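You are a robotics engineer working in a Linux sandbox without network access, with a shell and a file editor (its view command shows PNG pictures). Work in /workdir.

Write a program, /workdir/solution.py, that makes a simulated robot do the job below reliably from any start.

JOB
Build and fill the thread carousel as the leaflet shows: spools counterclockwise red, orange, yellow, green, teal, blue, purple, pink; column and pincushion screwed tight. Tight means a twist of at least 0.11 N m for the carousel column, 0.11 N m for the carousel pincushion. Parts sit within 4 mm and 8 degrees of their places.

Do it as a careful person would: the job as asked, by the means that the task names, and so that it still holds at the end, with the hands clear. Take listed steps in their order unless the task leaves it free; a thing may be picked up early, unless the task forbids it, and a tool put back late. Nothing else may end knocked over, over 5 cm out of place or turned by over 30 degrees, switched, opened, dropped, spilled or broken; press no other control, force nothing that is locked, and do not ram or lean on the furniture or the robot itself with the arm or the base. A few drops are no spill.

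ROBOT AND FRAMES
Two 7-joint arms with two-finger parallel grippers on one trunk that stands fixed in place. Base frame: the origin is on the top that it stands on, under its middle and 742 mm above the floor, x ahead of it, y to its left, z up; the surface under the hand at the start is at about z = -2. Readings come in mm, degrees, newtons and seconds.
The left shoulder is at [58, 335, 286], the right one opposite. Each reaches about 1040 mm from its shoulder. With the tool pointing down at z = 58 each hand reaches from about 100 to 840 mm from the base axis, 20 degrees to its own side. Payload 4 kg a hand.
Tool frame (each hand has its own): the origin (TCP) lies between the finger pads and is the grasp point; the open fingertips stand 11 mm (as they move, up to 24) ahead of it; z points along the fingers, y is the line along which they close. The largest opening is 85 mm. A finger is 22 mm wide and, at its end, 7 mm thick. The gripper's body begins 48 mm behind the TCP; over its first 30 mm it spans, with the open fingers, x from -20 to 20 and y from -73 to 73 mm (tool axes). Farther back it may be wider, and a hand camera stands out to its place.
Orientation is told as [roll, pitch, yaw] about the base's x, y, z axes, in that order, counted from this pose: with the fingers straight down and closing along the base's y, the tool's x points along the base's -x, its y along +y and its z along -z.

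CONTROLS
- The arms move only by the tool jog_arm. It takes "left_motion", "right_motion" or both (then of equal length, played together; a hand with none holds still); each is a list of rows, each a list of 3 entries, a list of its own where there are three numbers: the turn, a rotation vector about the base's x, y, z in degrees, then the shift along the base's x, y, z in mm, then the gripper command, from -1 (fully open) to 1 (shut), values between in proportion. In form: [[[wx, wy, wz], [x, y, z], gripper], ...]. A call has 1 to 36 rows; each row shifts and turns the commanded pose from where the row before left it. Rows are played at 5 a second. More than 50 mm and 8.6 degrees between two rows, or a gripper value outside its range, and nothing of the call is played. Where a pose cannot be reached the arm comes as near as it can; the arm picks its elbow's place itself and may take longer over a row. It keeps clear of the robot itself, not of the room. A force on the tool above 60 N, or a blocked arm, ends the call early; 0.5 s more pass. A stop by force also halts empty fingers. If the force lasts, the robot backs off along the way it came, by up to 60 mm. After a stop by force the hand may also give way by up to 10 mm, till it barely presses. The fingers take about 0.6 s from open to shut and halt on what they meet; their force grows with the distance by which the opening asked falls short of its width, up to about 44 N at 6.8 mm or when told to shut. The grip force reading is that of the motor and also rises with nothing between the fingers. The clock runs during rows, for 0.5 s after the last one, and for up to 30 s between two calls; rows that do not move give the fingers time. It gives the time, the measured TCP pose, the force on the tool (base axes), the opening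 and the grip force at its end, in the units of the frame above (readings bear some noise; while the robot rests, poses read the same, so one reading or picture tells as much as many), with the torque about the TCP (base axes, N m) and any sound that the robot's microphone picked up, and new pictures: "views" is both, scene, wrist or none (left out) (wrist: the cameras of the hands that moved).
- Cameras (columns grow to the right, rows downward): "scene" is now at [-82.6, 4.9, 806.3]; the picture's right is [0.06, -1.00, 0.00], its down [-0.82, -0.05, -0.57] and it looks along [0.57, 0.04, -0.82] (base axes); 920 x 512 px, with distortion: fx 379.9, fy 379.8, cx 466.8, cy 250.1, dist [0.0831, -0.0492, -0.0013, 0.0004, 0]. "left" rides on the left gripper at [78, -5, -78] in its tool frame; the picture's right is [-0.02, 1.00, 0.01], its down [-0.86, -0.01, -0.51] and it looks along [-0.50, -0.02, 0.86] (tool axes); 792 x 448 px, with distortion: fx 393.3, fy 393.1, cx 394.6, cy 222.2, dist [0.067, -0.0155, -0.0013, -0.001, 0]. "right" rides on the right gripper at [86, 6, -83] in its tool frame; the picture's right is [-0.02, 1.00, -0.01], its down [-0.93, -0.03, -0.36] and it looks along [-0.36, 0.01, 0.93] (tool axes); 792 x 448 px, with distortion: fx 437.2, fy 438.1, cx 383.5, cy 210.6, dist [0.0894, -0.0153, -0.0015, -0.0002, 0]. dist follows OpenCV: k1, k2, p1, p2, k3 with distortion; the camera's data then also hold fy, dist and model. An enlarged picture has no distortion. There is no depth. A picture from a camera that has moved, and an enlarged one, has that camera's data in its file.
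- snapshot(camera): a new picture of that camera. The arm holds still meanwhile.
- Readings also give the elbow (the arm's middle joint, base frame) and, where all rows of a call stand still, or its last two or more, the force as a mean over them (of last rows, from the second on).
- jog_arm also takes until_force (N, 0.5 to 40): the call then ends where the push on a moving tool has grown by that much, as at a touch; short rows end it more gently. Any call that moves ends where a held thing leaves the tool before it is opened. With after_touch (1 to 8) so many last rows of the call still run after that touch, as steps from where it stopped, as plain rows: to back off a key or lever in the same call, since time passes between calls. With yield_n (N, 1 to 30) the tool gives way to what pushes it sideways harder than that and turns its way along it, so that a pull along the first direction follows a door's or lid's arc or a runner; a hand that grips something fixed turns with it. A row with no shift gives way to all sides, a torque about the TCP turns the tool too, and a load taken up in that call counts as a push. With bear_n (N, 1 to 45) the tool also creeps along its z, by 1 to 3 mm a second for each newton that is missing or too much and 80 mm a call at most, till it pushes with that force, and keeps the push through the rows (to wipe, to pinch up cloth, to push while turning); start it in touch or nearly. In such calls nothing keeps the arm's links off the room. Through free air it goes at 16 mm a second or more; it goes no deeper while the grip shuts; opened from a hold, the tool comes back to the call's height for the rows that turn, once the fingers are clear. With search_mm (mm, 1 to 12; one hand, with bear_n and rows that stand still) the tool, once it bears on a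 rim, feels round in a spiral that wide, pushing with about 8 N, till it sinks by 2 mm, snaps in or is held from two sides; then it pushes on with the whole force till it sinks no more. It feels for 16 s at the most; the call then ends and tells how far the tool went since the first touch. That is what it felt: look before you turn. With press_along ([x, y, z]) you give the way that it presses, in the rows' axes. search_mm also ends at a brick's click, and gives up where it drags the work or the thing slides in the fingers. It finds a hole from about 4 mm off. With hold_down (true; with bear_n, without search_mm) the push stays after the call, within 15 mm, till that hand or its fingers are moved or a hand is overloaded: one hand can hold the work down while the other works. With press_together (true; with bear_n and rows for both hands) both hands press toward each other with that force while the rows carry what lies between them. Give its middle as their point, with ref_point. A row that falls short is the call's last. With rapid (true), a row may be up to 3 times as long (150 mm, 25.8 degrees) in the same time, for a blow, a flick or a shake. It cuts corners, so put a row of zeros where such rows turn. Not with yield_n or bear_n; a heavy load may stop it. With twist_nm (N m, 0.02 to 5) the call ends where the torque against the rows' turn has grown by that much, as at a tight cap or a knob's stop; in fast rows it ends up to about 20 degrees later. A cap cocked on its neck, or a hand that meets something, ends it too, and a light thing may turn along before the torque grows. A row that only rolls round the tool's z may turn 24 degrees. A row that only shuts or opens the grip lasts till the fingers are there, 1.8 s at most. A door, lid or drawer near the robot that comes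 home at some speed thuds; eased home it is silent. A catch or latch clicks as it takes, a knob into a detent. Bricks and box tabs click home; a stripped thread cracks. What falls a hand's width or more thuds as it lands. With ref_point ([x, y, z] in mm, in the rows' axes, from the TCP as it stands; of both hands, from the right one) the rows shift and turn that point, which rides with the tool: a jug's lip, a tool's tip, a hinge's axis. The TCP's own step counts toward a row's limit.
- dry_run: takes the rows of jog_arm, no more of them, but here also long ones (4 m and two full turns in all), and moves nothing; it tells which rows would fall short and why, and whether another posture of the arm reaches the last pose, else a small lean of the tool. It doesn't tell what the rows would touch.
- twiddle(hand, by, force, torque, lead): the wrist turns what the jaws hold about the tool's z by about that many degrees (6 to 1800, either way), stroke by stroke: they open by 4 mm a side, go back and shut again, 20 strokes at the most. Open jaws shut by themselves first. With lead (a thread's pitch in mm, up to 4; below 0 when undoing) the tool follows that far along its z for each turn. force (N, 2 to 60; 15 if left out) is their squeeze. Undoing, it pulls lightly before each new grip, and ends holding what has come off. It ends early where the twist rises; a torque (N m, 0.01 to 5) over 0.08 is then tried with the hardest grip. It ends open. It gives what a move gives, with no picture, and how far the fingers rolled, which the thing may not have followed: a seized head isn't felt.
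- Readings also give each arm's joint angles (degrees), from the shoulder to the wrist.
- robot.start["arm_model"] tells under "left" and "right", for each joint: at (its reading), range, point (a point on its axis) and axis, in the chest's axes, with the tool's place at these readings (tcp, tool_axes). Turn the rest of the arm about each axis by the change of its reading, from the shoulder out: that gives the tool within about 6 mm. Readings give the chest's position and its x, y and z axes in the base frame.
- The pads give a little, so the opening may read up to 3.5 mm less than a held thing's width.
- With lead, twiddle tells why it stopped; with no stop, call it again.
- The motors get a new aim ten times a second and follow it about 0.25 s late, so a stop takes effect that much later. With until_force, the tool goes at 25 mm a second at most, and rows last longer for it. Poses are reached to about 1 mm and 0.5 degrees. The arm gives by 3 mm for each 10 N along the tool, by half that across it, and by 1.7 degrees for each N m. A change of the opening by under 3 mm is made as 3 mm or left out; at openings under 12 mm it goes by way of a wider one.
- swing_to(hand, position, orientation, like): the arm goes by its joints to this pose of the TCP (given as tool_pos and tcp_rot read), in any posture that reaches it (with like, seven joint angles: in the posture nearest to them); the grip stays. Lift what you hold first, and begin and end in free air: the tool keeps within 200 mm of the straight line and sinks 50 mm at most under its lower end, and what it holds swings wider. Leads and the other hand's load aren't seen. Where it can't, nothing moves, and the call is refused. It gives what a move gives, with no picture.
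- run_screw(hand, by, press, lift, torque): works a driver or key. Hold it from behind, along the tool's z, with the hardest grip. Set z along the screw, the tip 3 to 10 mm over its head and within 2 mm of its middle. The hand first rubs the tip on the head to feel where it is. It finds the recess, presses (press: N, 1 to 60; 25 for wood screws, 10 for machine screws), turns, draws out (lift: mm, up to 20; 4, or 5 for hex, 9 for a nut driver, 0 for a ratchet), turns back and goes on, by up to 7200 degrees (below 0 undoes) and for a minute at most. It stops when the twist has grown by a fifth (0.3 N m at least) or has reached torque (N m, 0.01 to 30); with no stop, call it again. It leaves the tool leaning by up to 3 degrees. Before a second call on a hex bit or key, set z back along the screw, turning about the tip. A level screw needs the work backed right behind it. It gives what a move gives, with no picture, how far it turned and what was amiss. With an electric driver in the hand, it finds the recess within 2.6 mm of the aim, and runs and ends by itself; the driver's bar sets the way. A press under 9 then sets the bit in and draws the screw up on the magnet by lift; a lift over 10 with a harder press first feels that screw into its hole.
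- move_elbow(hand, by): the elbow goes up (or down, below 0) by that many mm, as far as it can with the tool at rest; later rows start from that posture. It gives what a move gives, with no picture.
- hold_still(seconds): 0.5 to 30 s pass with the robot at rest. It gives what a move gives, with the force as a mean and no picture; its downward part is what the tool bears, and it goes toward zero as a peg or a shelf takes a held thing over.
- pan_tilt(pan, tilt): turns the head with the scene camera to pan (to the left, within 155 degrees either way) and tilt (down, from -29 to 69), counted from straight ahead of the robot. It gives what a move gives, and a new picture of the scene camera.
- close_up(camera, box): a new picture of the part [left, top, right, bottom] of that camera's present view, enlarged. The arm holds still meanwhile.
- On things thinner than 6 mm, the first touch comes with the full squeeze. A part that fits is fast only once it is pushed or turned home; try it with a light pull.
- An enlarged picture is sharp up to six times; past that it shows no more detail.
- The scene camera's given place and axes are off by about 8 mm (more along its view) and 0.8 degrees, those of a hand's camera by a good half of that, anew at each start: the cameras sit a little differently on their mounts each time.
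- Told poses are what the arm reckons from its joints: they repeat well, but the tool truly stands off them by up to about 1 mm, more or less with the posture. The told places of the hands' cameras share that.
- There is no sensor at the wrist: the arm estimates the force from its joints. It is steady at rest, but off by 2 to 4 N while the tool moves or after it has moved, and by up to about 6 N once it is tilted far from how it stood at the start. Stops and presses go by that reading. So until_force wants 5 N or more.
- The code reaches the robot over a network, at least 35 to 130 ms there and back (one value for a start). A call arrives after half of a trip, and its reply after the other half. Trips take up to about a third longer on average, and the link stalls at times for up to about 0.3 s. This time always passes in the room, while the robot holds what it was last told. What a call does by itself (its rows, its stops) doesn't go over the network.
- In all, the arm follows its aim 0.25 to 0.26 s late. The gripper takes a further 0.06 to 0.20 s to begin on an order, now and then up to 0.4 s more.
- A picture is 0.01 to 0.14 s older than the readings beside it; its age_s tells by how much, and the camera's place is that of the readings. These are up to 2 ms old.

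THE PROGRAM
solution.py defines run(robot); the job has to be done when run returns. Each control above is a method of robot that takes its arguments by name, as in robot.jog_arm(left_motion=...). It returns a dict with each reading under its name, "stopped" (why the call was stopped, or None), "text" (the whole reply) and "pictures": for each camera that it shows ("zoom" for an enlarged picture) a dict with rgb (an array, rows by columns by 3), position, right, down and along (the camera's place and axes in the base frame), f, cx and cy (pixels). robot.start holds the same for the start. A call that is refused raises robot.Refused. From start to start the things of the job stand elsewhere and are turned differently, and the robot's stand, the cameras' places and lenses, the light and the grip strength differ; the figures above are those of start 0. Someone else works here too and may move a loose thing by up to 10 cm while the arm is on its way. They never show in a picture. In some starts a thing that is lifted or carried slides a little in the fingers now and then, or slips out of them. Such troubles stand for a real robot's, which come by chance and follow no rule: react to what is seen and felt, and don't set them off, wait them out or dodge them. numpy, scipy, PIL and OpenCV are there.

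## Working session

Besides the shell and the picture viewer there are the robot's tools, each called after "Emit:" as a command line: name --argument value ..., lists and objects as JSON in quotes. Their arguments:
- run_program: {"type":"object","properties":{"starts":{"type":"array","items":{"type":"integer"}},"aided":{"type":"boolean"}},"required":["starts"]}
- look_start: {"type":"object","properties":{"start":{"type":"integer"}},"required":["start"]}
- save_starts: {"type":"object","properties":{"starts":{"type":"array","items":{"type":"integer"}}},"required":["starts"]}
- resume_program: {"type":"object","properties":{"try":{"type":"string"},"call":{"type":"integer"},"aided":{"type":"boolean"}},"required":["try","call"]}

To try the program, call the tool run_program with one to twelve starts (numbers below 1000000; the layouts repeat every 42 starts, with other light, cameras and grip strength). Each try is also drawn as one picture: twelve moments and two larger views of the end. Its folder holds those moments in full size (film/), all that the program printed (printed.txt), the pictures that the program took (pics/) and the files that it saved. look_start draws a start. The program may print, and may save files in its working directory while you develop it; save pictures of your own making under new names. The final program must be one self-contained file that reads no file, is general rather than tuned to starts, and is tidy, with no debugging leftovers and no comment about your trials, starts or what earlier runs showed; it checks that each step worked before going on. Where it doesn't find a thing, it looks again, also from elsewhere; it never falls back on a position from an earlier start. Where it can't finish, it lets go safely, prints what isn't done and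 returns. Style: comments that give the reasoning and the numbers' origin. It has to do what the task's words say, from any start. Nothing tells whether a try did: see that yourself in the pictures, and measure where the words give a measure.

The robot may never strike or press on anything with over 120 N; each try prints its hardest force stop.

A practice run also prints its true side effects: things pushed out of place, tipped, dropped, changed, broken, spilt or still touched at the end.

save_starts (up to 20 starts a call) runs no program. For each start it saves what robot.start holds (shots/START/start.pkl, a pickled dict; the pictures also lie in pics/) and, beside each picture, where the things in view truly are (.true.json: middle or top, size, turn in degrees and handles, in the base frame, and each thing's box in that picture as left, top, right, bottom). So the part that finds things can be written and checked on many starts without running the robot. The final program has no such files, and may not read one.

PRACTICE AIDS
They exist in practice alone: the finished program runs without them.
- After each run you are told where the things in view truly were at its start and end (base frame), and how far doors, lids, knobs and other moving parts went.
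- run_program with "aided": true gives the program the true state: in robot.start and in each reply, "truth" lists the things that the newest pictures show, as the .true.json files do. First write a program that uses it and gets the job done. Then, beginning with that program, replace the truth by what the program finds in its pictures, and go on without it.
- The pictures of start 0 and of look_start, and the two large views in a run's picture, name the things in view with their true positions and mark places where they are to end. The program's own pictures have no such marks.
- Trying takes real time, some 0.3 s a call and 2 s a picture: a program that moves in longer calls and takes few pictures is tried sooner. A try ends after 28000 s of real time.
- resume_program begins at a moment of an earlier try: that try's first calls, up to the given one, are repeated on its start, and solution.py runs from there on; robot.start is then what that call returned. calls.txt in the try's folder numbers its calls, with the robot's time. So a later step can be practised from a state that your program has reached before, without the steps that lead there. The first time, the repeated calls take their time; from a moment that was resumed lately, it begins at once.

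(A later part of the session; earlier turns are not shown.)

```bash
cd /workdir && cat src/00_head.py src/22_dims.py src/30_vision.py
```

```text
"""Builds and fills the thread carousel.

Every part is a turned body of known size, so it is found by fitting its outline to the edges in
enlarged pictures. The cameras are first calibrated on the carousel's base. A survey then finds all
parts, and each step of the leaflet goes the same way: look closely at the part, take it (standing
it up or passing it on first, if need be), see how it sits in the fingers, look at its pin, lower it
by touch, screw it tight if it has a thread, and see that it is seated. Whatever goes wrong raises
`Trouble`; the robot then frees its hand, surveys the bench anew and tries that step again.

Lengths are in mm and angles in degrees, in the robot's base frame unless said otherwise.
"""
import copy
import itertools

import cv2
import numpy as np
from scipy.optimize import least_squares, linear_sum_assignment
from scipy.spatial.transform import Rotation

DEBUG = False #DEV
def log(*a, level=1): print(*a) #DEV

# Sizes in mm, measured on the parts with calibrated hand cameras.
BORE = 5.3
BASE = Shape("base", [(0, 0), (70, 0, 0.3), (70, 10), (66, 14, 0), (58, 15), (54, 20), (5, 20, 0.3), *stud(75)])
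RING = Shape("bearing ring", [(BORE, 0, 0.5), (16, 0, 0.5), (17, 1), (17, 11), (16, 12, 0.5), (BORE, 12)],
             reversible=True)
LARGE = Shape("large turntable",
              [(BORE, 0, 0.3), (89, 0, 0), (90, 1, 0.4), (90, 7), (89, 8, 0.6), (20, 8, 0.2), (18, 10, 0),
               (18, 29), (17, 30, 0.6), (BORE, 30, 2)],
              circle_of([(2.9, 8, 0.4), (2.9, 38.8, 0.7), (1.75, 40, 0.7), (0, 40)], 68, range(0, 360, 45)),
              period=45)
SPOOL = Shape("spool", [(3.3, 0), (4.55, -0.1), (12.4, -0.1), (15, 0, 0.7), (15.5, 1, 0.4), (15.5, 3, 0.7),
                        (14.4, 4.6, 0.5), (14.4, 39.4, 0.5), (15.5, 41, 0.7), (15.5, 43, 0.4), (15, 44, 0.7),
                        (12.4, 44.1), (4.55, 44.1), (3.3, 44)], reversible=True)
COLUMN = Shape("column", [(4, 0), (12, 0, 0.3), (13, 1, 0.7), (13, 18, 0.1), (11.3, 20, 0), (13, 22, 0.5),
                          (13, 49), (12, 50, 0.7), (5, 50, 0.5), *stud(106)])
SMALL = Shape("small turntable",
              [(BORE, 0, 0.3), (59, 0, 0), (60, 1, 0.4), (60, 7), (59, 8, 0.6), (20, 8, 0.2), (18, 10, 0),
               (18, 27), (17, 28, 0.6), (BORE, 28, 2)],
              circle_of([(2.7, 8, 0.4), (2.7, 24, 0.7), (1.7, 25, 0.7), (0, 25)], 44, (0, 120, 240))
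              + circle_of([(6.2, 8, 0.4), (6.2, 22), (4.2, 24, 0.7), (0, 24)], 44, (60, 180, 300)),
              period=120)
BOBBIN = Shape("bobbin", [(3, 0), (10.5, 0), (10.5, 1, 0.5), (9.7, 1, 0.4), (9.7, 11, 0.4), (10.5, 11, 0.5),
                          (10.5, 12), (3, 12)], reversible=True)
THIMBLE = Shape("thimble", [(7, 0), (10.1, 0, 0.7), (10.2, 2.2, 0.7), (9.4, 2.8, 0), (9, 17.1, 0),
                            (7.45, 20.8, 0.7), (0, 22)])
COLLAR = Shape("collar", [(BORE, 0), (10, 0, 0.7), (11, 1), (11, 15), (10, 16, 0.7), (BORE, 16)], reversible=True)
CUSHION = Shape("pincushion", [(4, 0), (21.2, 0, 0.3), (22.2, 1), (22.2, 15, 0.7), (21.2, 16, 0.5), (19, 16, 0),
                               (23.9, 22.5, 0), (22.4, 29, 0), (16.8, 34, 0), (9, 36.2, 0), (0, 36.2)])
# The heights of the faces that are wide enough for a fallen part to stay on.
TOPS = {BASE: 20, LARGE: 8, SPOOL: 44, SMALL: 8}

# The mat lies on the table; its grey field has a border of 6 mm.
MAT_HALF, MAT_THICKNESS = np.array([145.0, 380.0]), 10.0
MAT = Slab("mat", MAT_HALF, 6.0)
# The leaflet leans back by 30 degrees on its easel; the origin is under its lower edge.
EASEL_HALF, EASEL_HEIGHT = 212.0, 266.0
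EASEL = Wire("easel", [(0, 212, 4), (-152, 212, 266), (-152, -212, 266), (0, -212, 4), (0, 212, 4)],
             [(-80, 212, 3), (-192, 212, 3), (-192, -212, 3), (-80, -212, 3)])


# ---------------------------------------------------------------- seeing

FAINT = 0.015  # slope of log brightness per pixel that just stands out from the grain


class Picture:
    """An enlarged picture: a plain pinhole view from the pose `eye` (right, down, along)."""

    def __init__(self, data, error=Pose()):
        self.rgb = data["rgb"]
        self.f, self.centre = data["f"], np.array([data["cx"], data["cy"]])
        self.size = np.array(self.rgb.shape[1::-1])
        self.told = camera_pose(data)
        self.eye = self.told @ error
        self.covered = np.zeros(self.rgb.shape[:2], np.uint8)
        self._tones, self._strokes = {}, {}

    def project(self, points):
        q = self.eye.into(points)
        return q[..., :2] / np.maximum(q[..., 2:], 1.0) * self.f + self.centre

    def ray(self, pixels):
        q = (np.asarray(pixels) - self.centre) / self.f
        return q @ self.eye.R[:, :2].T + self.eye.axis

    def on_level(self, pixels, z):
        ray = self.ray(pixels)
        return self.eye.p + ray * (z - self.eye.p[2]) / ray[..., 2:]

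    def scale(self, point):
        """Pixels to the millimetre at that point."""
        return self.f / max(self.eye.into(point)[2], 1.0)

    def shows(self, pixels):
        inside = ((pixels > 3) & (pixels < self.size - 4)).all(-1)
        u, v = np.clip(pixels, 0, self.size - 1).astype(int).T
        return inside & (self.covered[v, u] == 0)

    def sees(self, points, parts):
        """Which of the points are in the picture, and not hidden by these parts."""
        seen = self.shows(self.project(points))
        for part in parts:
            seen[seen] = ~part.hides(points[seen], self.eye.p)
        return seen

    def cover(self, points):
        """Marks what lies behind a convex body with these corners as not to be used."""
        hull = cv2.convexHull(np.clip(self.project(points), -2e4, 2e4).astype(np.int32))
        cv2.fillConvexPoly(self.covered, hull, 1)

    def without(self, parts):
        """A copy in which the lines of these parts are not to be used, so that only what else is there counts."""
        rest = copy.copy(self)
        rest.covered, rest._strokes = self.covered.copy(), {}
        for part in parts:
            if self.eye.into(part.middle)[2] > part.shape.reach:
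                others = [other for other in in_line(self, part.shape, part.pose, parts) if other is not part]
                for pixel in trace(self, part.shape, part.pose, 2.0, others)[1].round().astype(int).tolist():
                    cv2.circle(rest.covered, pixel, int(1.5 + 0.8 * self.scale(part.middle)), 1, -1)
        return rest

    def smoothed(self, shrink):
        """Log brightness, so that an edge counts the same in the shade as in the light."""
        return np.log(cv2.GaussianBlur(self.rgb.astype(np.float32), (0, 0), 0.5 * shrink + 0.3) + 30.0)

    def tones(self, shrink):
        if shrink not in self._tones:
            self._tones[shrink] = self.smoothed(shrink)
        return self._tones[shrink]

    def strokes(self, shrink, faint=FAINT):
        """Edge directions as doubled angles, of length 1 on a clear edge, on a coarser grid."""
        if (shrink, faint) not in self._strokes:
            tones = self.smoothed(shrink)[::shrink, ::shrink]
            gx, gy = (cv2.Scharr(tones, -1, *d) / 32 for d in ((1, 0), (0, 1)))
            field = np.dstack([(gx * gx - gy * gy).mean(2), 2 * (gx * gy).mean(2)])
            field /= (gx * gx + gy * gy).mean(2)[..., None] + shrink * faint ** 2
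            field[self.covered[::shrink, ::shrink] > 0] = 0
            self._strokes[shrink, faint] = field
        return self._strokes[shrink, faint]


def camera_pose(data):
    axes = np.array([data["right"], data["down"], data["along"]]).T
    return Pose(data["position"], Rotation.from_matrix(axes).as_matrix())


def trace(picture, shape, pose, spacing, others=()):
    """The shape's lines in the picture: own points, pixels, normals and weights."""
    step = spacing / picture.scale(pose.out(shape.middle))
    own, tangents, weights = shape.outline(pose.into(picture.eye.p), step)
    points = pose.out(own)
    pixels = picture.project(points)
    along = picture.project(pose.out(own + 0.01 * step * tangents)) - pixels
    seen = picture.sees(points, others)
    weights = weights * np.minimum(norm(along) / (0.01 * spacing), 1.0)
    return own[seen], pixels[seen], unit(along[seen, ::-1] * [1, -1]), weights[seen]


def in_line(picture, shape, pose, others):
    """Those of the others that may hide some of the shape."""
    eye, middle = picture.eye.p, pose.out(shape.middle)
    sight = middle + unit(eye - middle) * np.arange(0, min(norm(eye - middle), 300), 5.0)[:, None]
    return [other for other in others if other.distance(sight).min() < shape.reach]


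def edges_across(picture, pixels, normals, span):
    """Up to five edges on each normal within `span` pixels: their offsets and how sure (0..1)."""
    shrink = max(1, int(span / 10))
    offsets = np.arange(-int(span / shrink) - 2, int(span / shrink) + 3) * shrink
    tangents = normals[:, ::-1] * [1, -1]
    line = pixels[:, None] + offsets[:, None] * normals[:, None]
    left, mid, right = (
        cv2.remap(picture.tones(shrink), (line + k * shrink * tangents[:, None]).astype(np.float32),
                  None, cv2.INTER_LINEAR, borderMode=cv2.BORDER_REPLICATE) for k in (-1.5, 0, 1.5))
    mean = (left + mid + right) / 3
    across = (((mean[:, 2:] - mean[:, :-2]) / 2) ** 2).mean(2)
    along = (((right - left)[:, 1:-1] / 3) ** 2).mean(2)
    slope = np.sqrt(across)
    a, b, c = slope[:, :-2], slope[:, 1:-1], slope[:, 2:]
    sure = (across / (across + 8 * along + FAINT ** 2))[:, 1:-1] ** 2 * ((b > a) & (b >= c))
    where = offsets[2:-2] + shrink * np.clip((c - a) / (2 * (2 * b - a - c) + 1e-9), -0.5, 0.5)
    best = np.argsort(-sure / (1 + np.abs(where) / span), 1)[:, :5]
    return np.take_along_axis(where, best, 1), np.take_along_axis(sure, best, 1)


class Fit:
    """A pose found in pictures. `score` is the share of the shape's lines that lie on edges,
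    `length` how much line was in view (mm), and `matches` holds the matched points
    with their normals, their places along these, the trust in them and their weights.

    A true fit scores about 0.5, as some lines always lack contrast, and chance about 0.15. The scores
    that the program asks for lie in between: the lower, the better the place is known beforehand.
    """

    def __init__(self, shape, pose, score=0.0, length=0.0, matches=()):
        self.shape, self.pose, self.score, self.length, self.matches = shape, pose, score, length, matches

    @property
    def pin_score(self):
        """The score of a turntable's pins and their loads alone: all that is over the disc and outside the hub."""
        if not self.matches:
            return 0.0
        own, _, _, trust, weights = self.matches
        pins = (own[:, 2] > 8.5) & (norm(own[:, :2]) > 28)
        return trust[pins].sum() / (weights[pins].sum() + 5)


def refine(pictures, shape, pose, slack=2.0, tilt=20.0, height=20.0, others=(), prior=None):
    """Draws the shape's lines onto the edges of the pictures, from up to `slack` mm away.

    `tilt` (degrees) and `height` (mm) tell how far the pose is expected to differ in these
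    from `prior`, which is the starting pose unless given.
    """
    prior = prior or pose
    stiffness = np.diag(1 / np.array([tilt, tilt, 30.0, 30.0, 30.0, height]) ** 2)
    finest = max(picture.scale(pose.out(shape.middle)) for picture in pictures)
    hiding = [in_line(picture, shape, pose, others) for picture in pictures]
    rounds = max(2, int(np.log2(max(slack * finest, 1.0))) + 1)
    for blur in np.geomspace(slack, 1.0 / finest, rounds).tolist() + [1.0 / finest]:
        middle = pose.out(shape.middle)
        found = []
        for picture, others in zip(pictures, hiding):
            scale = picture.scale(middle)
            spacing = np.clip(scale * shape.reach / 30, 3.0, 8.0)
            own, pixels, normals, weights = trace(picture, shape, pose, spacing, others)
            if len(own) < 12:
                continue
            width = max(blur * scale, 1.0)
            points = pose.out(own)
            q = picture.eye.into(points)
            pull = np.c_[normals, -(normals * q[:, :2]).sum(1) / q[:, 2]] * picture.f / q[:, 2:]
            pull = pull @ picture.eye.R.T
            jacobian = np.c_[np.radians(np.cross(points - middle, pull)), pull]
            found.append((jacobian, *edges_across(picture, pixels, normals, 2.5 * width), weights,
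                          np.full(len(own), width), weights * spacing / scale,
                          own, normals, (pixels * normals).sum(1)))
        if not found:
            return Fit(shape, pose)
        jacobian, offsets, sure, weights, widths, lengths, own, normals, places = map(np.concatenate, zip(*found))
        drift = np.r_[swing(prior.axis, pose.axis), middle - prior.out(shape.middle)]
        step = np.zeros(6)
        for narrowing in (1.0, 1.0, 0.85, 0.85, 0.7, 0.7):
            width = np.maximum(widths * narrowing, 1.0)
            near = sure * np.exp(-0.5 * ((offsets - (jacobian @ step)[:, None]) / width[:, None]) ** 2)
            aim = (near * offsets).sum(1) / (near.sum(1) + 1e-9)
            trust = weights * near.max(1)
            # Neighbouring points share their errors, so a point counts as a tenth of a measurement.
            weighted = jacobian.T * (0.1 * trust / width ** 2)
            step = np.linalg.solve(weighted @ jacobian + stiffness, weighted @ aim - stiffness @ drift)
        if not shape.period:
            step[:3] -= pose.axis * (step[:3] @ pose.axis)
        pose = pose.turned(step[:3], middle).shifted(step[3:])
    # Matches count only if they run in several directions: a table's edge fits one side of anything.
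    score = min(trust.sum(), 3 * np.sqrt(abs(np.linalg.det((normals.T * trust) @ normals)))) / weights.sum()
    return Fit(shape, pose, score, lengths.sum(), (own, normals, places + aim, trust, weights))


def sweep(picture, shape, pose, span, grain, others=()):
    """Slides the shape's lines over the picture by up to `span` mm, in steps of about
    `grain` mm. Gives the map of their agreement with its edges, and its step in pixels."""
    scale = picture.scale(pose.out(shape.middle))
    shrink = max(1, int(round(scale * grain)))
    reach = int(span * scale / shrink) + 1
    _, pixels, normals, weights = trace(picture, shape, pose, 1.5 * shrink, others)
    if len(pixels) < 12:
        return np.zeros((1, 1)), shrink
    cells = np.round(pixels / shrink).astype(int)
    low, high = cells.min(0), cells.max(0) + 1
    stencil = np.zeros((*(high - low)[::-1], 2), np.float32)
    nx, ny = normals.T
    np.add.at(stencil, tuple((cells - low).T[::-1]), np.c_[nx * nx - ny * ny, 2 * nx * ny] * weights[:, None])
    field = cv2.copyMakeBorder(picture.strokes(shrink), *[reach + 1] * 4, cv2.BORDER_CONSTANT)
    window = field[low[1] + 1:high[1] + 2 * reach + 1, low[0] + 1:high[0] + 2 * reach + 1]
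    return cv2.matchTemplate(window, stencil, cv2.TM_CCORR) / weights.sum(), shrink


def slide(picture, shape, pose, span, grain=1.0, others=()):
    """The best agreement of a sweep, and the pose, at the same height, that has it."""
    agreement, shrink = sweep(picture, shape, pose, span, grain, others)
    _, best, _, cell = cv2.minMaxLoc(agreement)
    middle = pose.out(shape.middle)
    pixel = picture.project(middle) + (np.array(cell) - len(agreement) // 2) * shrink
    return best, pose.shifted(picture.on_level(pixel, middle[2]) - middle)


def locate(pictures, shape, guesses, span, grain=1.5, best=3, others=(), **priors):
    """The best fit from these guesses, each up to `span` mm off; they are sifted in the first picture."""
    hiding = in_line(pictures[0], shape, guesses[0], others)
    tries = sorted((slide(pictures[0], shape, guess, span, grain, hiding) for guess in guesses), key=lambda t: -t[0])
    fits = [refine(pictures, shape, pose, 2 * grain, others=others, **priors) for _, pose in tries[:best]]
    return max(fits, key=lambda fit: fit.score)


def calibrate(sightings, error, leeway):
    """Finds a camera's mounting error from fits of things at known places.

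    `sightings` lists (picture, fit, place). All places may be off together by about `leeway` mm.
    Gives the error, that shift, and the worst picture's mean miss in mm.
    """
    def misses(x):
        for picture, fit, place in sightings:
            picture.eye = picture.told @ Pose(x[:3], turn(x[3:6]))
            own, normals, places, trust, _ = fit.matches
            pixels = picture.project(place.out(own) + x[6:])
            yield ((pixels * normals).sum(1) - places) * np.sqrt(trust) / picture.scale(place.p)

    # The cameras sit within about 8 mm and 0.8 degrees of their told poses.
    spread = np.repeat([8.0, 0.8, leeway], 3)
    start = np.r_[error.p, rotvec_of(error.R), 0, 0, 0]
    x = least_squares(lambda x: np.concatenate([*misses(x), 0.5 * x / spread]), start, loss="soft_l1").x
    return Pose(x[:3], turn(x[3:6])), x[6:], max(np.abs(miss).mean() for miss in misses(x))
```

```bash
cd /workdir && cat src/50_bench.py src/55_find.py
```

```text
# ---------------------------------------------------------------- the bench

class Part:
    """A shape at a pose. Spools also have a colour."""

    def __init__(self, shape, pose, colour=None):
        self.shape, self.pose, self.colour = shape, pose, colour

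    def __str__(self):
        return f"{self.colour} {self.shape.name}" if self.colour else self.shape.name

    @property
    def middle(self):
        return self.pose.out(self.shape.middle)

    @property
    def skin(self):
        return self.pose.out(self.shape.skin)

    @property
    def lowest(self):
        return self.pose.p[2] + self.shape.lowest(self.pose.R)

    def hides(self, points, eye):
        return self.shape.hides(self.pose.into(points), self.pose.into(eye))

    def distance(self, points):
        """How far the points are from the cylinder round this part; below 0 inside it."""
        own = self.pose.into(points) - self.shape.middle
        return outside(np.stack([norm(own[..., :2]) - self.shape.radius,
                                 np.abs(own[..., 2]) - self.shape.height / 2], -1))


def outside(excess):
    """The signed distance from a box, given by how much each coordinate lies beyond it."""
    return norm(np.maximum(excess, 0)) + np.minimum(excess.max(-1), 0)


def clearance(tool, boxes, parts, least=30.0):
    """The least distance of the hand from these parts, if it is under `least`."""
    centres, halves = boxes.mean(1), np.ptp(boxes, axis=1) / 2
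    for part in parts:
        near = outside(np.abs(tool.into(part.middle) - centres) - halves) < part.shape.reach + least
        if least > -3 and near.any():
            points = tool.into(part.skin)
            low, high = boxes[near, 0].min(0) - least, boxes[near, 1].max(0) + least
            points = points[((points > low) & (points < high)).all(1)]
            least = outside(np.abs(points[:, None] - centres[near]) - halves[near]).min(initial=least)
    return least


def gap(part, parts, least=30.0):
    """The least distance of one part from these others, if it is under `least`."""
    near = [other for other in parts if part.distance(other.middle) < other.shape.reach + least]
    return min([least] + [max(part.distance(other.skin).min(), other.distance(part.skin).min()) for other in near])


class Bench:
    """What is known of the work place. `built` is the carousel so far, base first.
    `loose` is None until the other parts have been looked for. `missed` lists parts that seemed
    to be there but did not stand a close look, and `balked` the tool poses of grasps that failed."""

    def __init__(self, mat, easel, base):
        self.mat, self.easel, self.built, self.loose = mat, easel, [base], None
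        self.missed, self.balked = [], []

    @property
    def parts(self):
        return self.built + (self.loose or [])

    def besides(self, *parts):
        return [part for part in self.parts if part not in parts]

    def off_mat(self, points):
        return outside(np.abs(self.mat.pose.into(points)[..., :2]) - MAT_HALF)

    def floor(self, points):
        """The height of the mat or the table under the points. The mat's edge is known to 1.5 mm."""
        return self.mat.pose.p[2] - MAT_THICKNESS * (self.off_mat(points) > 1.5)

    def raised(self, part):
        """Whether the part lies on another one."""
        return bool(part.lowest > self.mat.pose.p[2] + 5)

    def roofed(self, part):
        """Whether the part is under the large turntable's rim."""
        apart = [norm((part.middle - other.middle)[:2]) for other in self.built if other.shape is LARGE]
        return not self.raised(part) and min(apart, default=np.inf) < LARGE.radius + 3

    def sunk(self, part):
        """Whether the part would be inside the mat, as when the mat's corner is taken for it."""
        return ((self.off_mat(part.skin) < -4) & (part.skin[:, 2] < self.mat.pose.p[2] - 5)).any()

    def levels(self, part):
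        """The heights on which a part seen about here may rest. On the carousel, hub and pins may prop it up."""
        return part.lowest + np.arange(0, 22, 7) if self.raised(part) else set(self.floor(ball(part.middle, 30)))

    def off_easel(self, points):
        x, y, z = np.moveaxis(self.easel.pose.into(points), -1, 0)
        return outside(np.stack([0.866 * x + 0.5 * z - 3, np.abs(y) - EASEL_HALF, z - EASEL_HEIGHT], -1))

    def headroom(self, points):
        """The least distance of the points from mat, table, easel and posts, and from parts not yet seen."""
        unseen = COLUMN.height if self.loose is None else 0.0
        return min((points[:, 2] - self.floor(points)).min() - unseen, self.off_easel(points).min() - 3,
                   norm(points[:, None, :2] - POSTS[:, 0, :2]).min() - POST_RADIUS)

    def room(self, tool, boxes):
        """The least distance of the hand from mat, table, easel and posts."""
        posts = outside(np.abs(tool.into(np.vstack(POSTS))[:, None] - boxes.mean(1)) - np.ptp(boxes, axis=1) / 2)
        least = min(30.0, posts.min() - POST_RADIUS, self.headroom(tool.out(corners(boxes))))
        return clearance(tool, boxes, [self.mat, self.easel], least)

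    def orient(self, part, before=None):
        """Of two like ends, the top is the upper one. On a lying part it is the one that
        was the top `before`, or else the outer one, as on a part that toppled off the mat."""
        axis = part.pose.axis
        hint = axis @ before.axis if before else self.off_mat(part.middle + axis) - self.off_mat(part.middle)
        if part.shape.reversible and axis[2] + 0.4 * hint < 0:
            part.pose = part.pose @ Pose(UP * part.shape.height, DOWN)

    def cells(self):
        """The mat and the table round it in six overlapping boxes, each by its corners."""
        return [self.mat.pose.out(corners(np.array([[x - 135, y - 195, -10], [x + 135, y + 195, 20]])))
                for y in (310, 0, -310) for x in (-100, 100)]


# ---------------------------------------------------------------- finding the parts

def relocate(pictures, part, span, depth, others=()):
    """Finds an upright part again, up to `span` mm aside and `depth` higher or lower."""
    guesses = [part.pose.shifted(UP * z) for z in np.linspace(-depth, depth, 2 * int(depth / 4) + 1) if depth >= 4]
    return locate(pictures, part.shape, guesses or [part.pose], span, others=others, tilt=3.0, height=depth)


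def in_view(picture, shape, guesses):
    """A scrap of an outline fits anywhere, so only guesses that show most of the shape are worth trying."""
    return [pose for pose in guesses if picture.shows(picture.project(pose.out(shape.skin))).mean() > 0.7] or guesses


def find_large(wide, shape, z, pictures=(), leans=(0,)):
    """Finds the base or a turntable anywhere within the arms' reach: first its disc, then its pins."""
    turns = [turn(level(b) * lean) for lean in leans for b in range(0, 360 if lean else 1, 30)]
    guesses = [Pose([x, y, z - shape.lowest(R)], R)
               for R in turns for x in range(50, 900, 100) for y in range(-600, 601, 100)]
    leeway = 3.0 + max(leans) / 3
    disc = locate([wide], shape, in_view(wide, shape, guesses), 60, best=len(turns) + 7,
                  tilt=leeway, height=leeway).pose
    guesses = [disc.spun(yaw) for yaw in range(0, shape.period or 1, 3)]
    return locate([wide, *best_views(pictures, disc.p)], shape, guesses, 10, tilt=10.0, height=leeway)


def find_turntables(wide, pictures, shapes, z):
    """Those of the turntables that show, flat on the mat or else leaning on something."""
    for shape in shapes:
        fit = find_large(wide, shape, z, pictures)
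        if fit.score < 0.35:
            fit = max(fit, find_large(wide, shape, z, pictures, (14, 28, 42)), key=evidence)
        log(f"   {shape.name} {fit.score:.2f} {fit.pose.p} tilt {fit.pose.tilt:.0f}", level=2) #DEV
        if fit.score > 0.27:
            yield Part(shape, fit.pose)


def find_flat(wide, wire, guesses):
    """Finds the mat or the easel, at the height of the guesses and within 25 mm of one of them."""
    fit = locate([wide], wire, in_view(wide, wire, guesses), 25, 2.5, 5, tilt=0.01, height=0.01)
    log(wire.name, round(fit.score, 2), fit.pose.p, round(bearing(fit.pose.R[:, 0]))) #DEV
    if fit.score < 0.2:
        raise Trouble(f"the {wire.name} is not in view")
    return Part(wire, fit.pose)


def find_furniture(wide, base):
    """The mat under the base, turned any way, and the easel, which faces one of the mat's long sides."""
    mat = find_flat(wide, MAT, [base.spun(yaw) @ Pose([x, y, 0]) for yaw in np.arange(-90, 90, 1.5)
                                for x in range(-125, 126, 50) for y in range(-125, 126, 50)])
    easel = find_flat(wide, EASEL, [mat.pose.spun(side) @ Pose([x, y, -MAT_THICKNESS]).spun(yaw)
                                    for side in (0, 180) for yaw in range(-30, 31, 2)
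                                    for x in range(-310, -150, 45) for y in range(-180, 181, 45)])
    return mat, easel


def busy_spots(picture, bench, known):
    """Places on the bench, other than on the known parts, where edges run in many directions."""
    shrink, z = 2, bench.mat.pose.p[2] + 8
    field = picture.strokes(shrink, 4 * FAINT).copy()
    pixels = np.dstack(np.meshgrid(*map(np.arange, field.shape[1::-1]))) * shrink
    places = picture.on_level(pixels, z)
    scale = picture.scale(picture.on_level(picture.size / 2, z)) / shrink
    for part in [*known, bench.easel]:
        ahead = part.skin[picture.eye.into(part.skin)[:, 2] > 20]
        if len(ahead):
            hull = cv2.convexHull((picture.project(ahead) / shrink).round().astype(np.int32))
            cv2.fillConvexPoly(field, hull, (0, 0))
            cv2.polylines(field, [hull], True, (0, 0), int(5 * scale) + 1)
    field[bench.off_mat(places) > 130] = 0
    # Along a straight edge the strokes agree; round a small part they cancel.
    busy = cv2.GaussianBlur(norm(field), (0, 0), 8 * scale) - norm(cv2.GaussianBlur(field, (0, 0), 8 * scale))
    peaks = (busy > 0.08) & (busy == cv2.dilate(busy, np.ones((int(20 * scale) | 1,) * 2)))
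    peaks &= (np.minimum(pixels, picture.size - pixels) > 12 * scale * shrink).all(2)
    return [(strength, picture, pixel) for strength, pixel in zip(busy[peaks], pixels[peaks])]


def stances(shape):
    """The ways other than upright in which a part comes to rest: on its side, leaning on something, or on its head."""
    count = int(np.clip(shape.reach / 2, 8, 24))
    lying = [turn(level(b) * 90) for b in np.arange(0, 180 if shape.reversible else 360, 180 / count)]
    tilts = {COLUMN: (50, 70, 110), RING: (15, 30), THIMBLE: (25, 50, 180), CUSHION: (20, 140, 180)}
    step = 10 if shape is COLUMN else 30  # a long part's ends move far with a small turn
    return lying + [turn(level(b) * tilt) for tilt in tilts.get(shape, (25, 50))
                    for b in range(0, 360 if tilt < 180 else 1, step)]


def evidence(fit):
    """How strongly a fit speaks for its shape. Chance puts a good share of any lines on edges,
    the more so the smaller the shape and the fewer the whole views of it.
    On this scale a part in plain view has 1 or more, and chance stays under about 0.5."""
    views = fit.length / fit.shape.line_length + 1e-3
    return (fit.score - 0.15) * np.sqrt(fit.shape.reach) - 0.85 / views


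def best_views(pictures, point, others=()):
    """The pictures that show the point past the other parts, one for each camera place."""
    views = {}
    for picture in sorted(pictures, key=lambda picture: angle(picture.eye.axis, point - picture.eye.p)):
        if len(views) < 3 and picture.sees(ball(point, 12), others).mean() > 0.5:
            views.setdefault(tuple(picture.eye.p.round()), picture)
    return list(views.values())


def settle(picture, pictures, shape, pose, bench, others):
    """Makes a resting pose of one that fits this picture, with the other pictures deciding on
    its depth, and on whether the part is upright after all or the other way round."""
    part = Part(shape, pose)
    views = best_views(pictures, part.middle, bench.built) or [picture]
    stands = [(np.eye(3), 1.0, 1.15)]
    if pose.tilt > 3:
        stands.append((pose.R, 15.0, 1.0))
    if pose.tilt > 60 and not shape.reversible or shape is CUSHION:
        stands.append((pose.R @ DOWN, 15.0, 1.0))
    best, most = Fit(shape, pose), 0.0
    for (R, tilt, odds), floor in itertools.product(stands, bench.levels(part)):
        rest = picture.on_level(picture.project(part.middle), floor - shape.lowest(R) + R[2] @ shape.middle)
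        height = 3.0 if bench.raised(part) else 0.2 + tilt / 10
        joint = refine(views, shape, Pose(rest - R @ shape.middle, R), 3.0, tilt, height, others)
        # The cameras disagree by up to a millimetre, so each picture scores by itself.
        each = [refine([view], shape, joint.pose, 1.0, 1.0, 0.2, others) for view in views]
        length = sum(fit.length for fit in each)
        score = sum(fit.score * fit.length for fit in each) / (length + 1e-9)
        if score * odds > most:
            best, most = Fit(shape, joint.pose, score, length), score * odds
    return best


def identify(picture, pixel, floor, pictures, shapes, bench, others, upright=False):
    """The likeliest of the shapes near this pixel and on about this floor, judged in all pictures."""
    fits = []
    for shape in shapes:
        guesses = []
        for R in [np.eye(3)] + ([] if upright else stances(shape)):
            middle = picture.on_level(pixel, floor - shape.lowest(R) + R[2] @ shape.middle)
            guesses.append(Pose(middle - R @ shape.middle, R))
        for group in filter(None, (guesses[:1], guesses[1:])):
            fits.append(locate([picture], shape, group, 6 + shape.reach, 1.3, 5, others, tilt=15.0, height=2.0))
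    likely = [fit for fit in sorted(fits, key=evidence)[-3:] if fit.score > 0.25]
    return max((settle(picture, pictures, fit.shape, fit.pose, bench, others) for fit in likely),
               key=evidence, default=Fit(fits[0].shape, fits[0].pose))


def floors_at(picture, pixel, bench, shelves):
    """The heights on which something seen at this pixel may lie: the bench's, and those of the `shelves`."""
    floors = {round(bench.floor(picture.on_level(pixel, bench.mat.pose.p[2] + 8)), 1)}
    for part in shelves:
        top = part.pose.out(UP * TOPS[part.shape])
        if norm(picture.on_level(pixel, top[2] + 8) - top) < part.shape.radius + 5:
            floors.add(round(top[2]))
    return [floor for floor in floors if picture.sees(ball(picture.on_level(pixel, floor + 8), 8), shelves).any()]


def find_parts(pictures, wanted, bench, known, faintest=0.4):
    """Finds as many of the wanted shapes as show: first those that plainly stand upright,
    then the rest, and last the faint ones and those that have fallen onto the known parts."""
    wanted, found = list(wanted), []
    for upright, needed, shelves in ((True, 1.0, []), (False, 0.55, []), (False, faintest, known)):
        if not wanted:
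            break
        shapes, others, fits = list(dict.fromkeys(wanted)), known + found, []
        shelves = [part for part in shelves if part.shape in TOPS]
        views = [picture.without(known) for picture in pictures] if shelves else pictures
        spots = [spot for view in views for spot in busy_spots(view, bench, set(others) - set(shelves))]
        for _, view, pixel in sorted(spots, key=lambda spot: -spot[0]):
            if not any(evidence(fit) > 1.0 and covers(view, fit, pixel) for fit in fits):
                fits += [identify(view, pixel, floor, views, shapes, bench, others + [bench.mat], upright)
                         for floor in floors_at(view, pixel, bench, shelves)]
        for fit in sorted(fits, key=evidence, reverse=True):
            part = Part(fit.shape, fit.pose)
            part.fit=fit #DEV
            refuted = [other for other in bench.missed if other.shape is fit.shape]
            overlap = 8 if fit.shape is COLUMN else 2  # its spindle is 8 mm slimmer than the cylinder round it
            if (fit.shape in wanted and evidence(fit) > needed
                    and gap(part, known + found + refuted) > -overlap and not bench.sunk(part)):
                wanted.remove(fit.shape)
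                found.append(part)
        DEBUG and log(upright,needed,len(spots),len(fits),len(found),['%s %.2f %s'%(f.shape.name[:4],evidence(f),f.pose.p.round()) for f in fits if evidence(f)>.3 and gap(Part(f.shape,f.pose), known+found) > -2]) #DEV
    return found


def covers(picture, fit, pixel):
    hull = cv2.convexHull(picture.project(fit.pose.out(fit.shape.skin)).astype(np.float32))
    return cv2.pointPolygonTest(hull, tuple(map(float, pixel)), True) > -3


def colour_at(picture, points, others):
    """The median colour of those of the points that show, or None."""
    u, v = picture.project(points[picture.sees(points, others)]).round().astype(int).T
    return np.median(picture.rgb[v, u], 0) + 1.0 if len(u) > 20 else None


# The shares of red, green and blue in each spool's label and thread, against the grey mat.
COLOURS = {"red": [(55, 22, 23), (67, 17, 16)], "orange": [(46, 33, 21), (62, 27, 11)],
           "yellow": [(39, 37, 24), (50, 39, 11)], "green": [(29, 41, 30), (29, 45, 26)],
           "teal": [(21, 39, 40), (20, 41, 39)], "blue": [(24, 30, 46), (23, 29, 48)],
           "purple": [(34, 24, 42), (36, 22, 42)], "pink": [(35, 31, 34), (45, 27, 28)]}


def tints(pictures, spool, bench):
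    """These shares as seen on a spool, averaged over the views; nan for a surface that does not show well."""
    around = level(np.arange(0, 360, 10))
    label = np.vstack([np.c_[around * r + UP * 44.3, 0 * around + UP] for r in (7.5, 9.5)])
    thread = np.vstack([np.c_[around * 14.6 + UP * z, around] for z in range(10, 35, 3)])
    mat = bench.mat.pose.out([(x, y, 0) for x in range(-130, 131, 10) for y in range(-360, 361, 10)])
    shares = [], []
    for picture in best_views(pictures, spool.middle, bench.built):
        grey = colour_at(picture, mat, [part for part in bench.parts if part.shape.radius > 30])
        for surface, found in zip((label, thread), shares):
            points, normals = spool.pose.out(surface[:, :3]), surface[:, 3:] @ spool.pose.R.T
            facing = (unit(picture.eye.p - points) * normals).sum(1) > 0.2
            colour = colour_at(picture, points[facing], in_line(picture, SPOOL, spool.pose, bench.parts))
            if colour is not None and grey is not None:
                found.append(100 * colour / grey / (colour / grey).sum())
    return np.array([np.mean(found, 0) if found else np.full(3, np.nan) for found in shares])


def name_colours(pictures, bench):
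    """Shares out the colours that are not yet on the carousel among the loose spools."""
    spools = [part for part in bench.loose if part.shape is SPOOL]
    names = [name for name in COLOURS if name not in [part.colour for part in bench.built]]
    cost = np.zeros((len(spools), len(names)))
    for row, spool in zip(cost, spools):
        # What faces up is lit like the mat; what faces sideways takes on the table's colour.
        weights = (1.0, 0.4) if spool.pose.tilt < 45 else (0.0, 1.0)
        row += np.nansum(norm(tints(pictures, spool, bench) - [COLOURS[name] for name in names]) * weights, 1)
    for i, j in zip(*linear_sum_assignment(cost)):
        spools[i].colour = names[j]
        spools[i].margin, spools[i].cost = np.delete(cost[i], j).min(initial=99) - cost[i, j], dict(zip(names, cost[i])) #DEV
```

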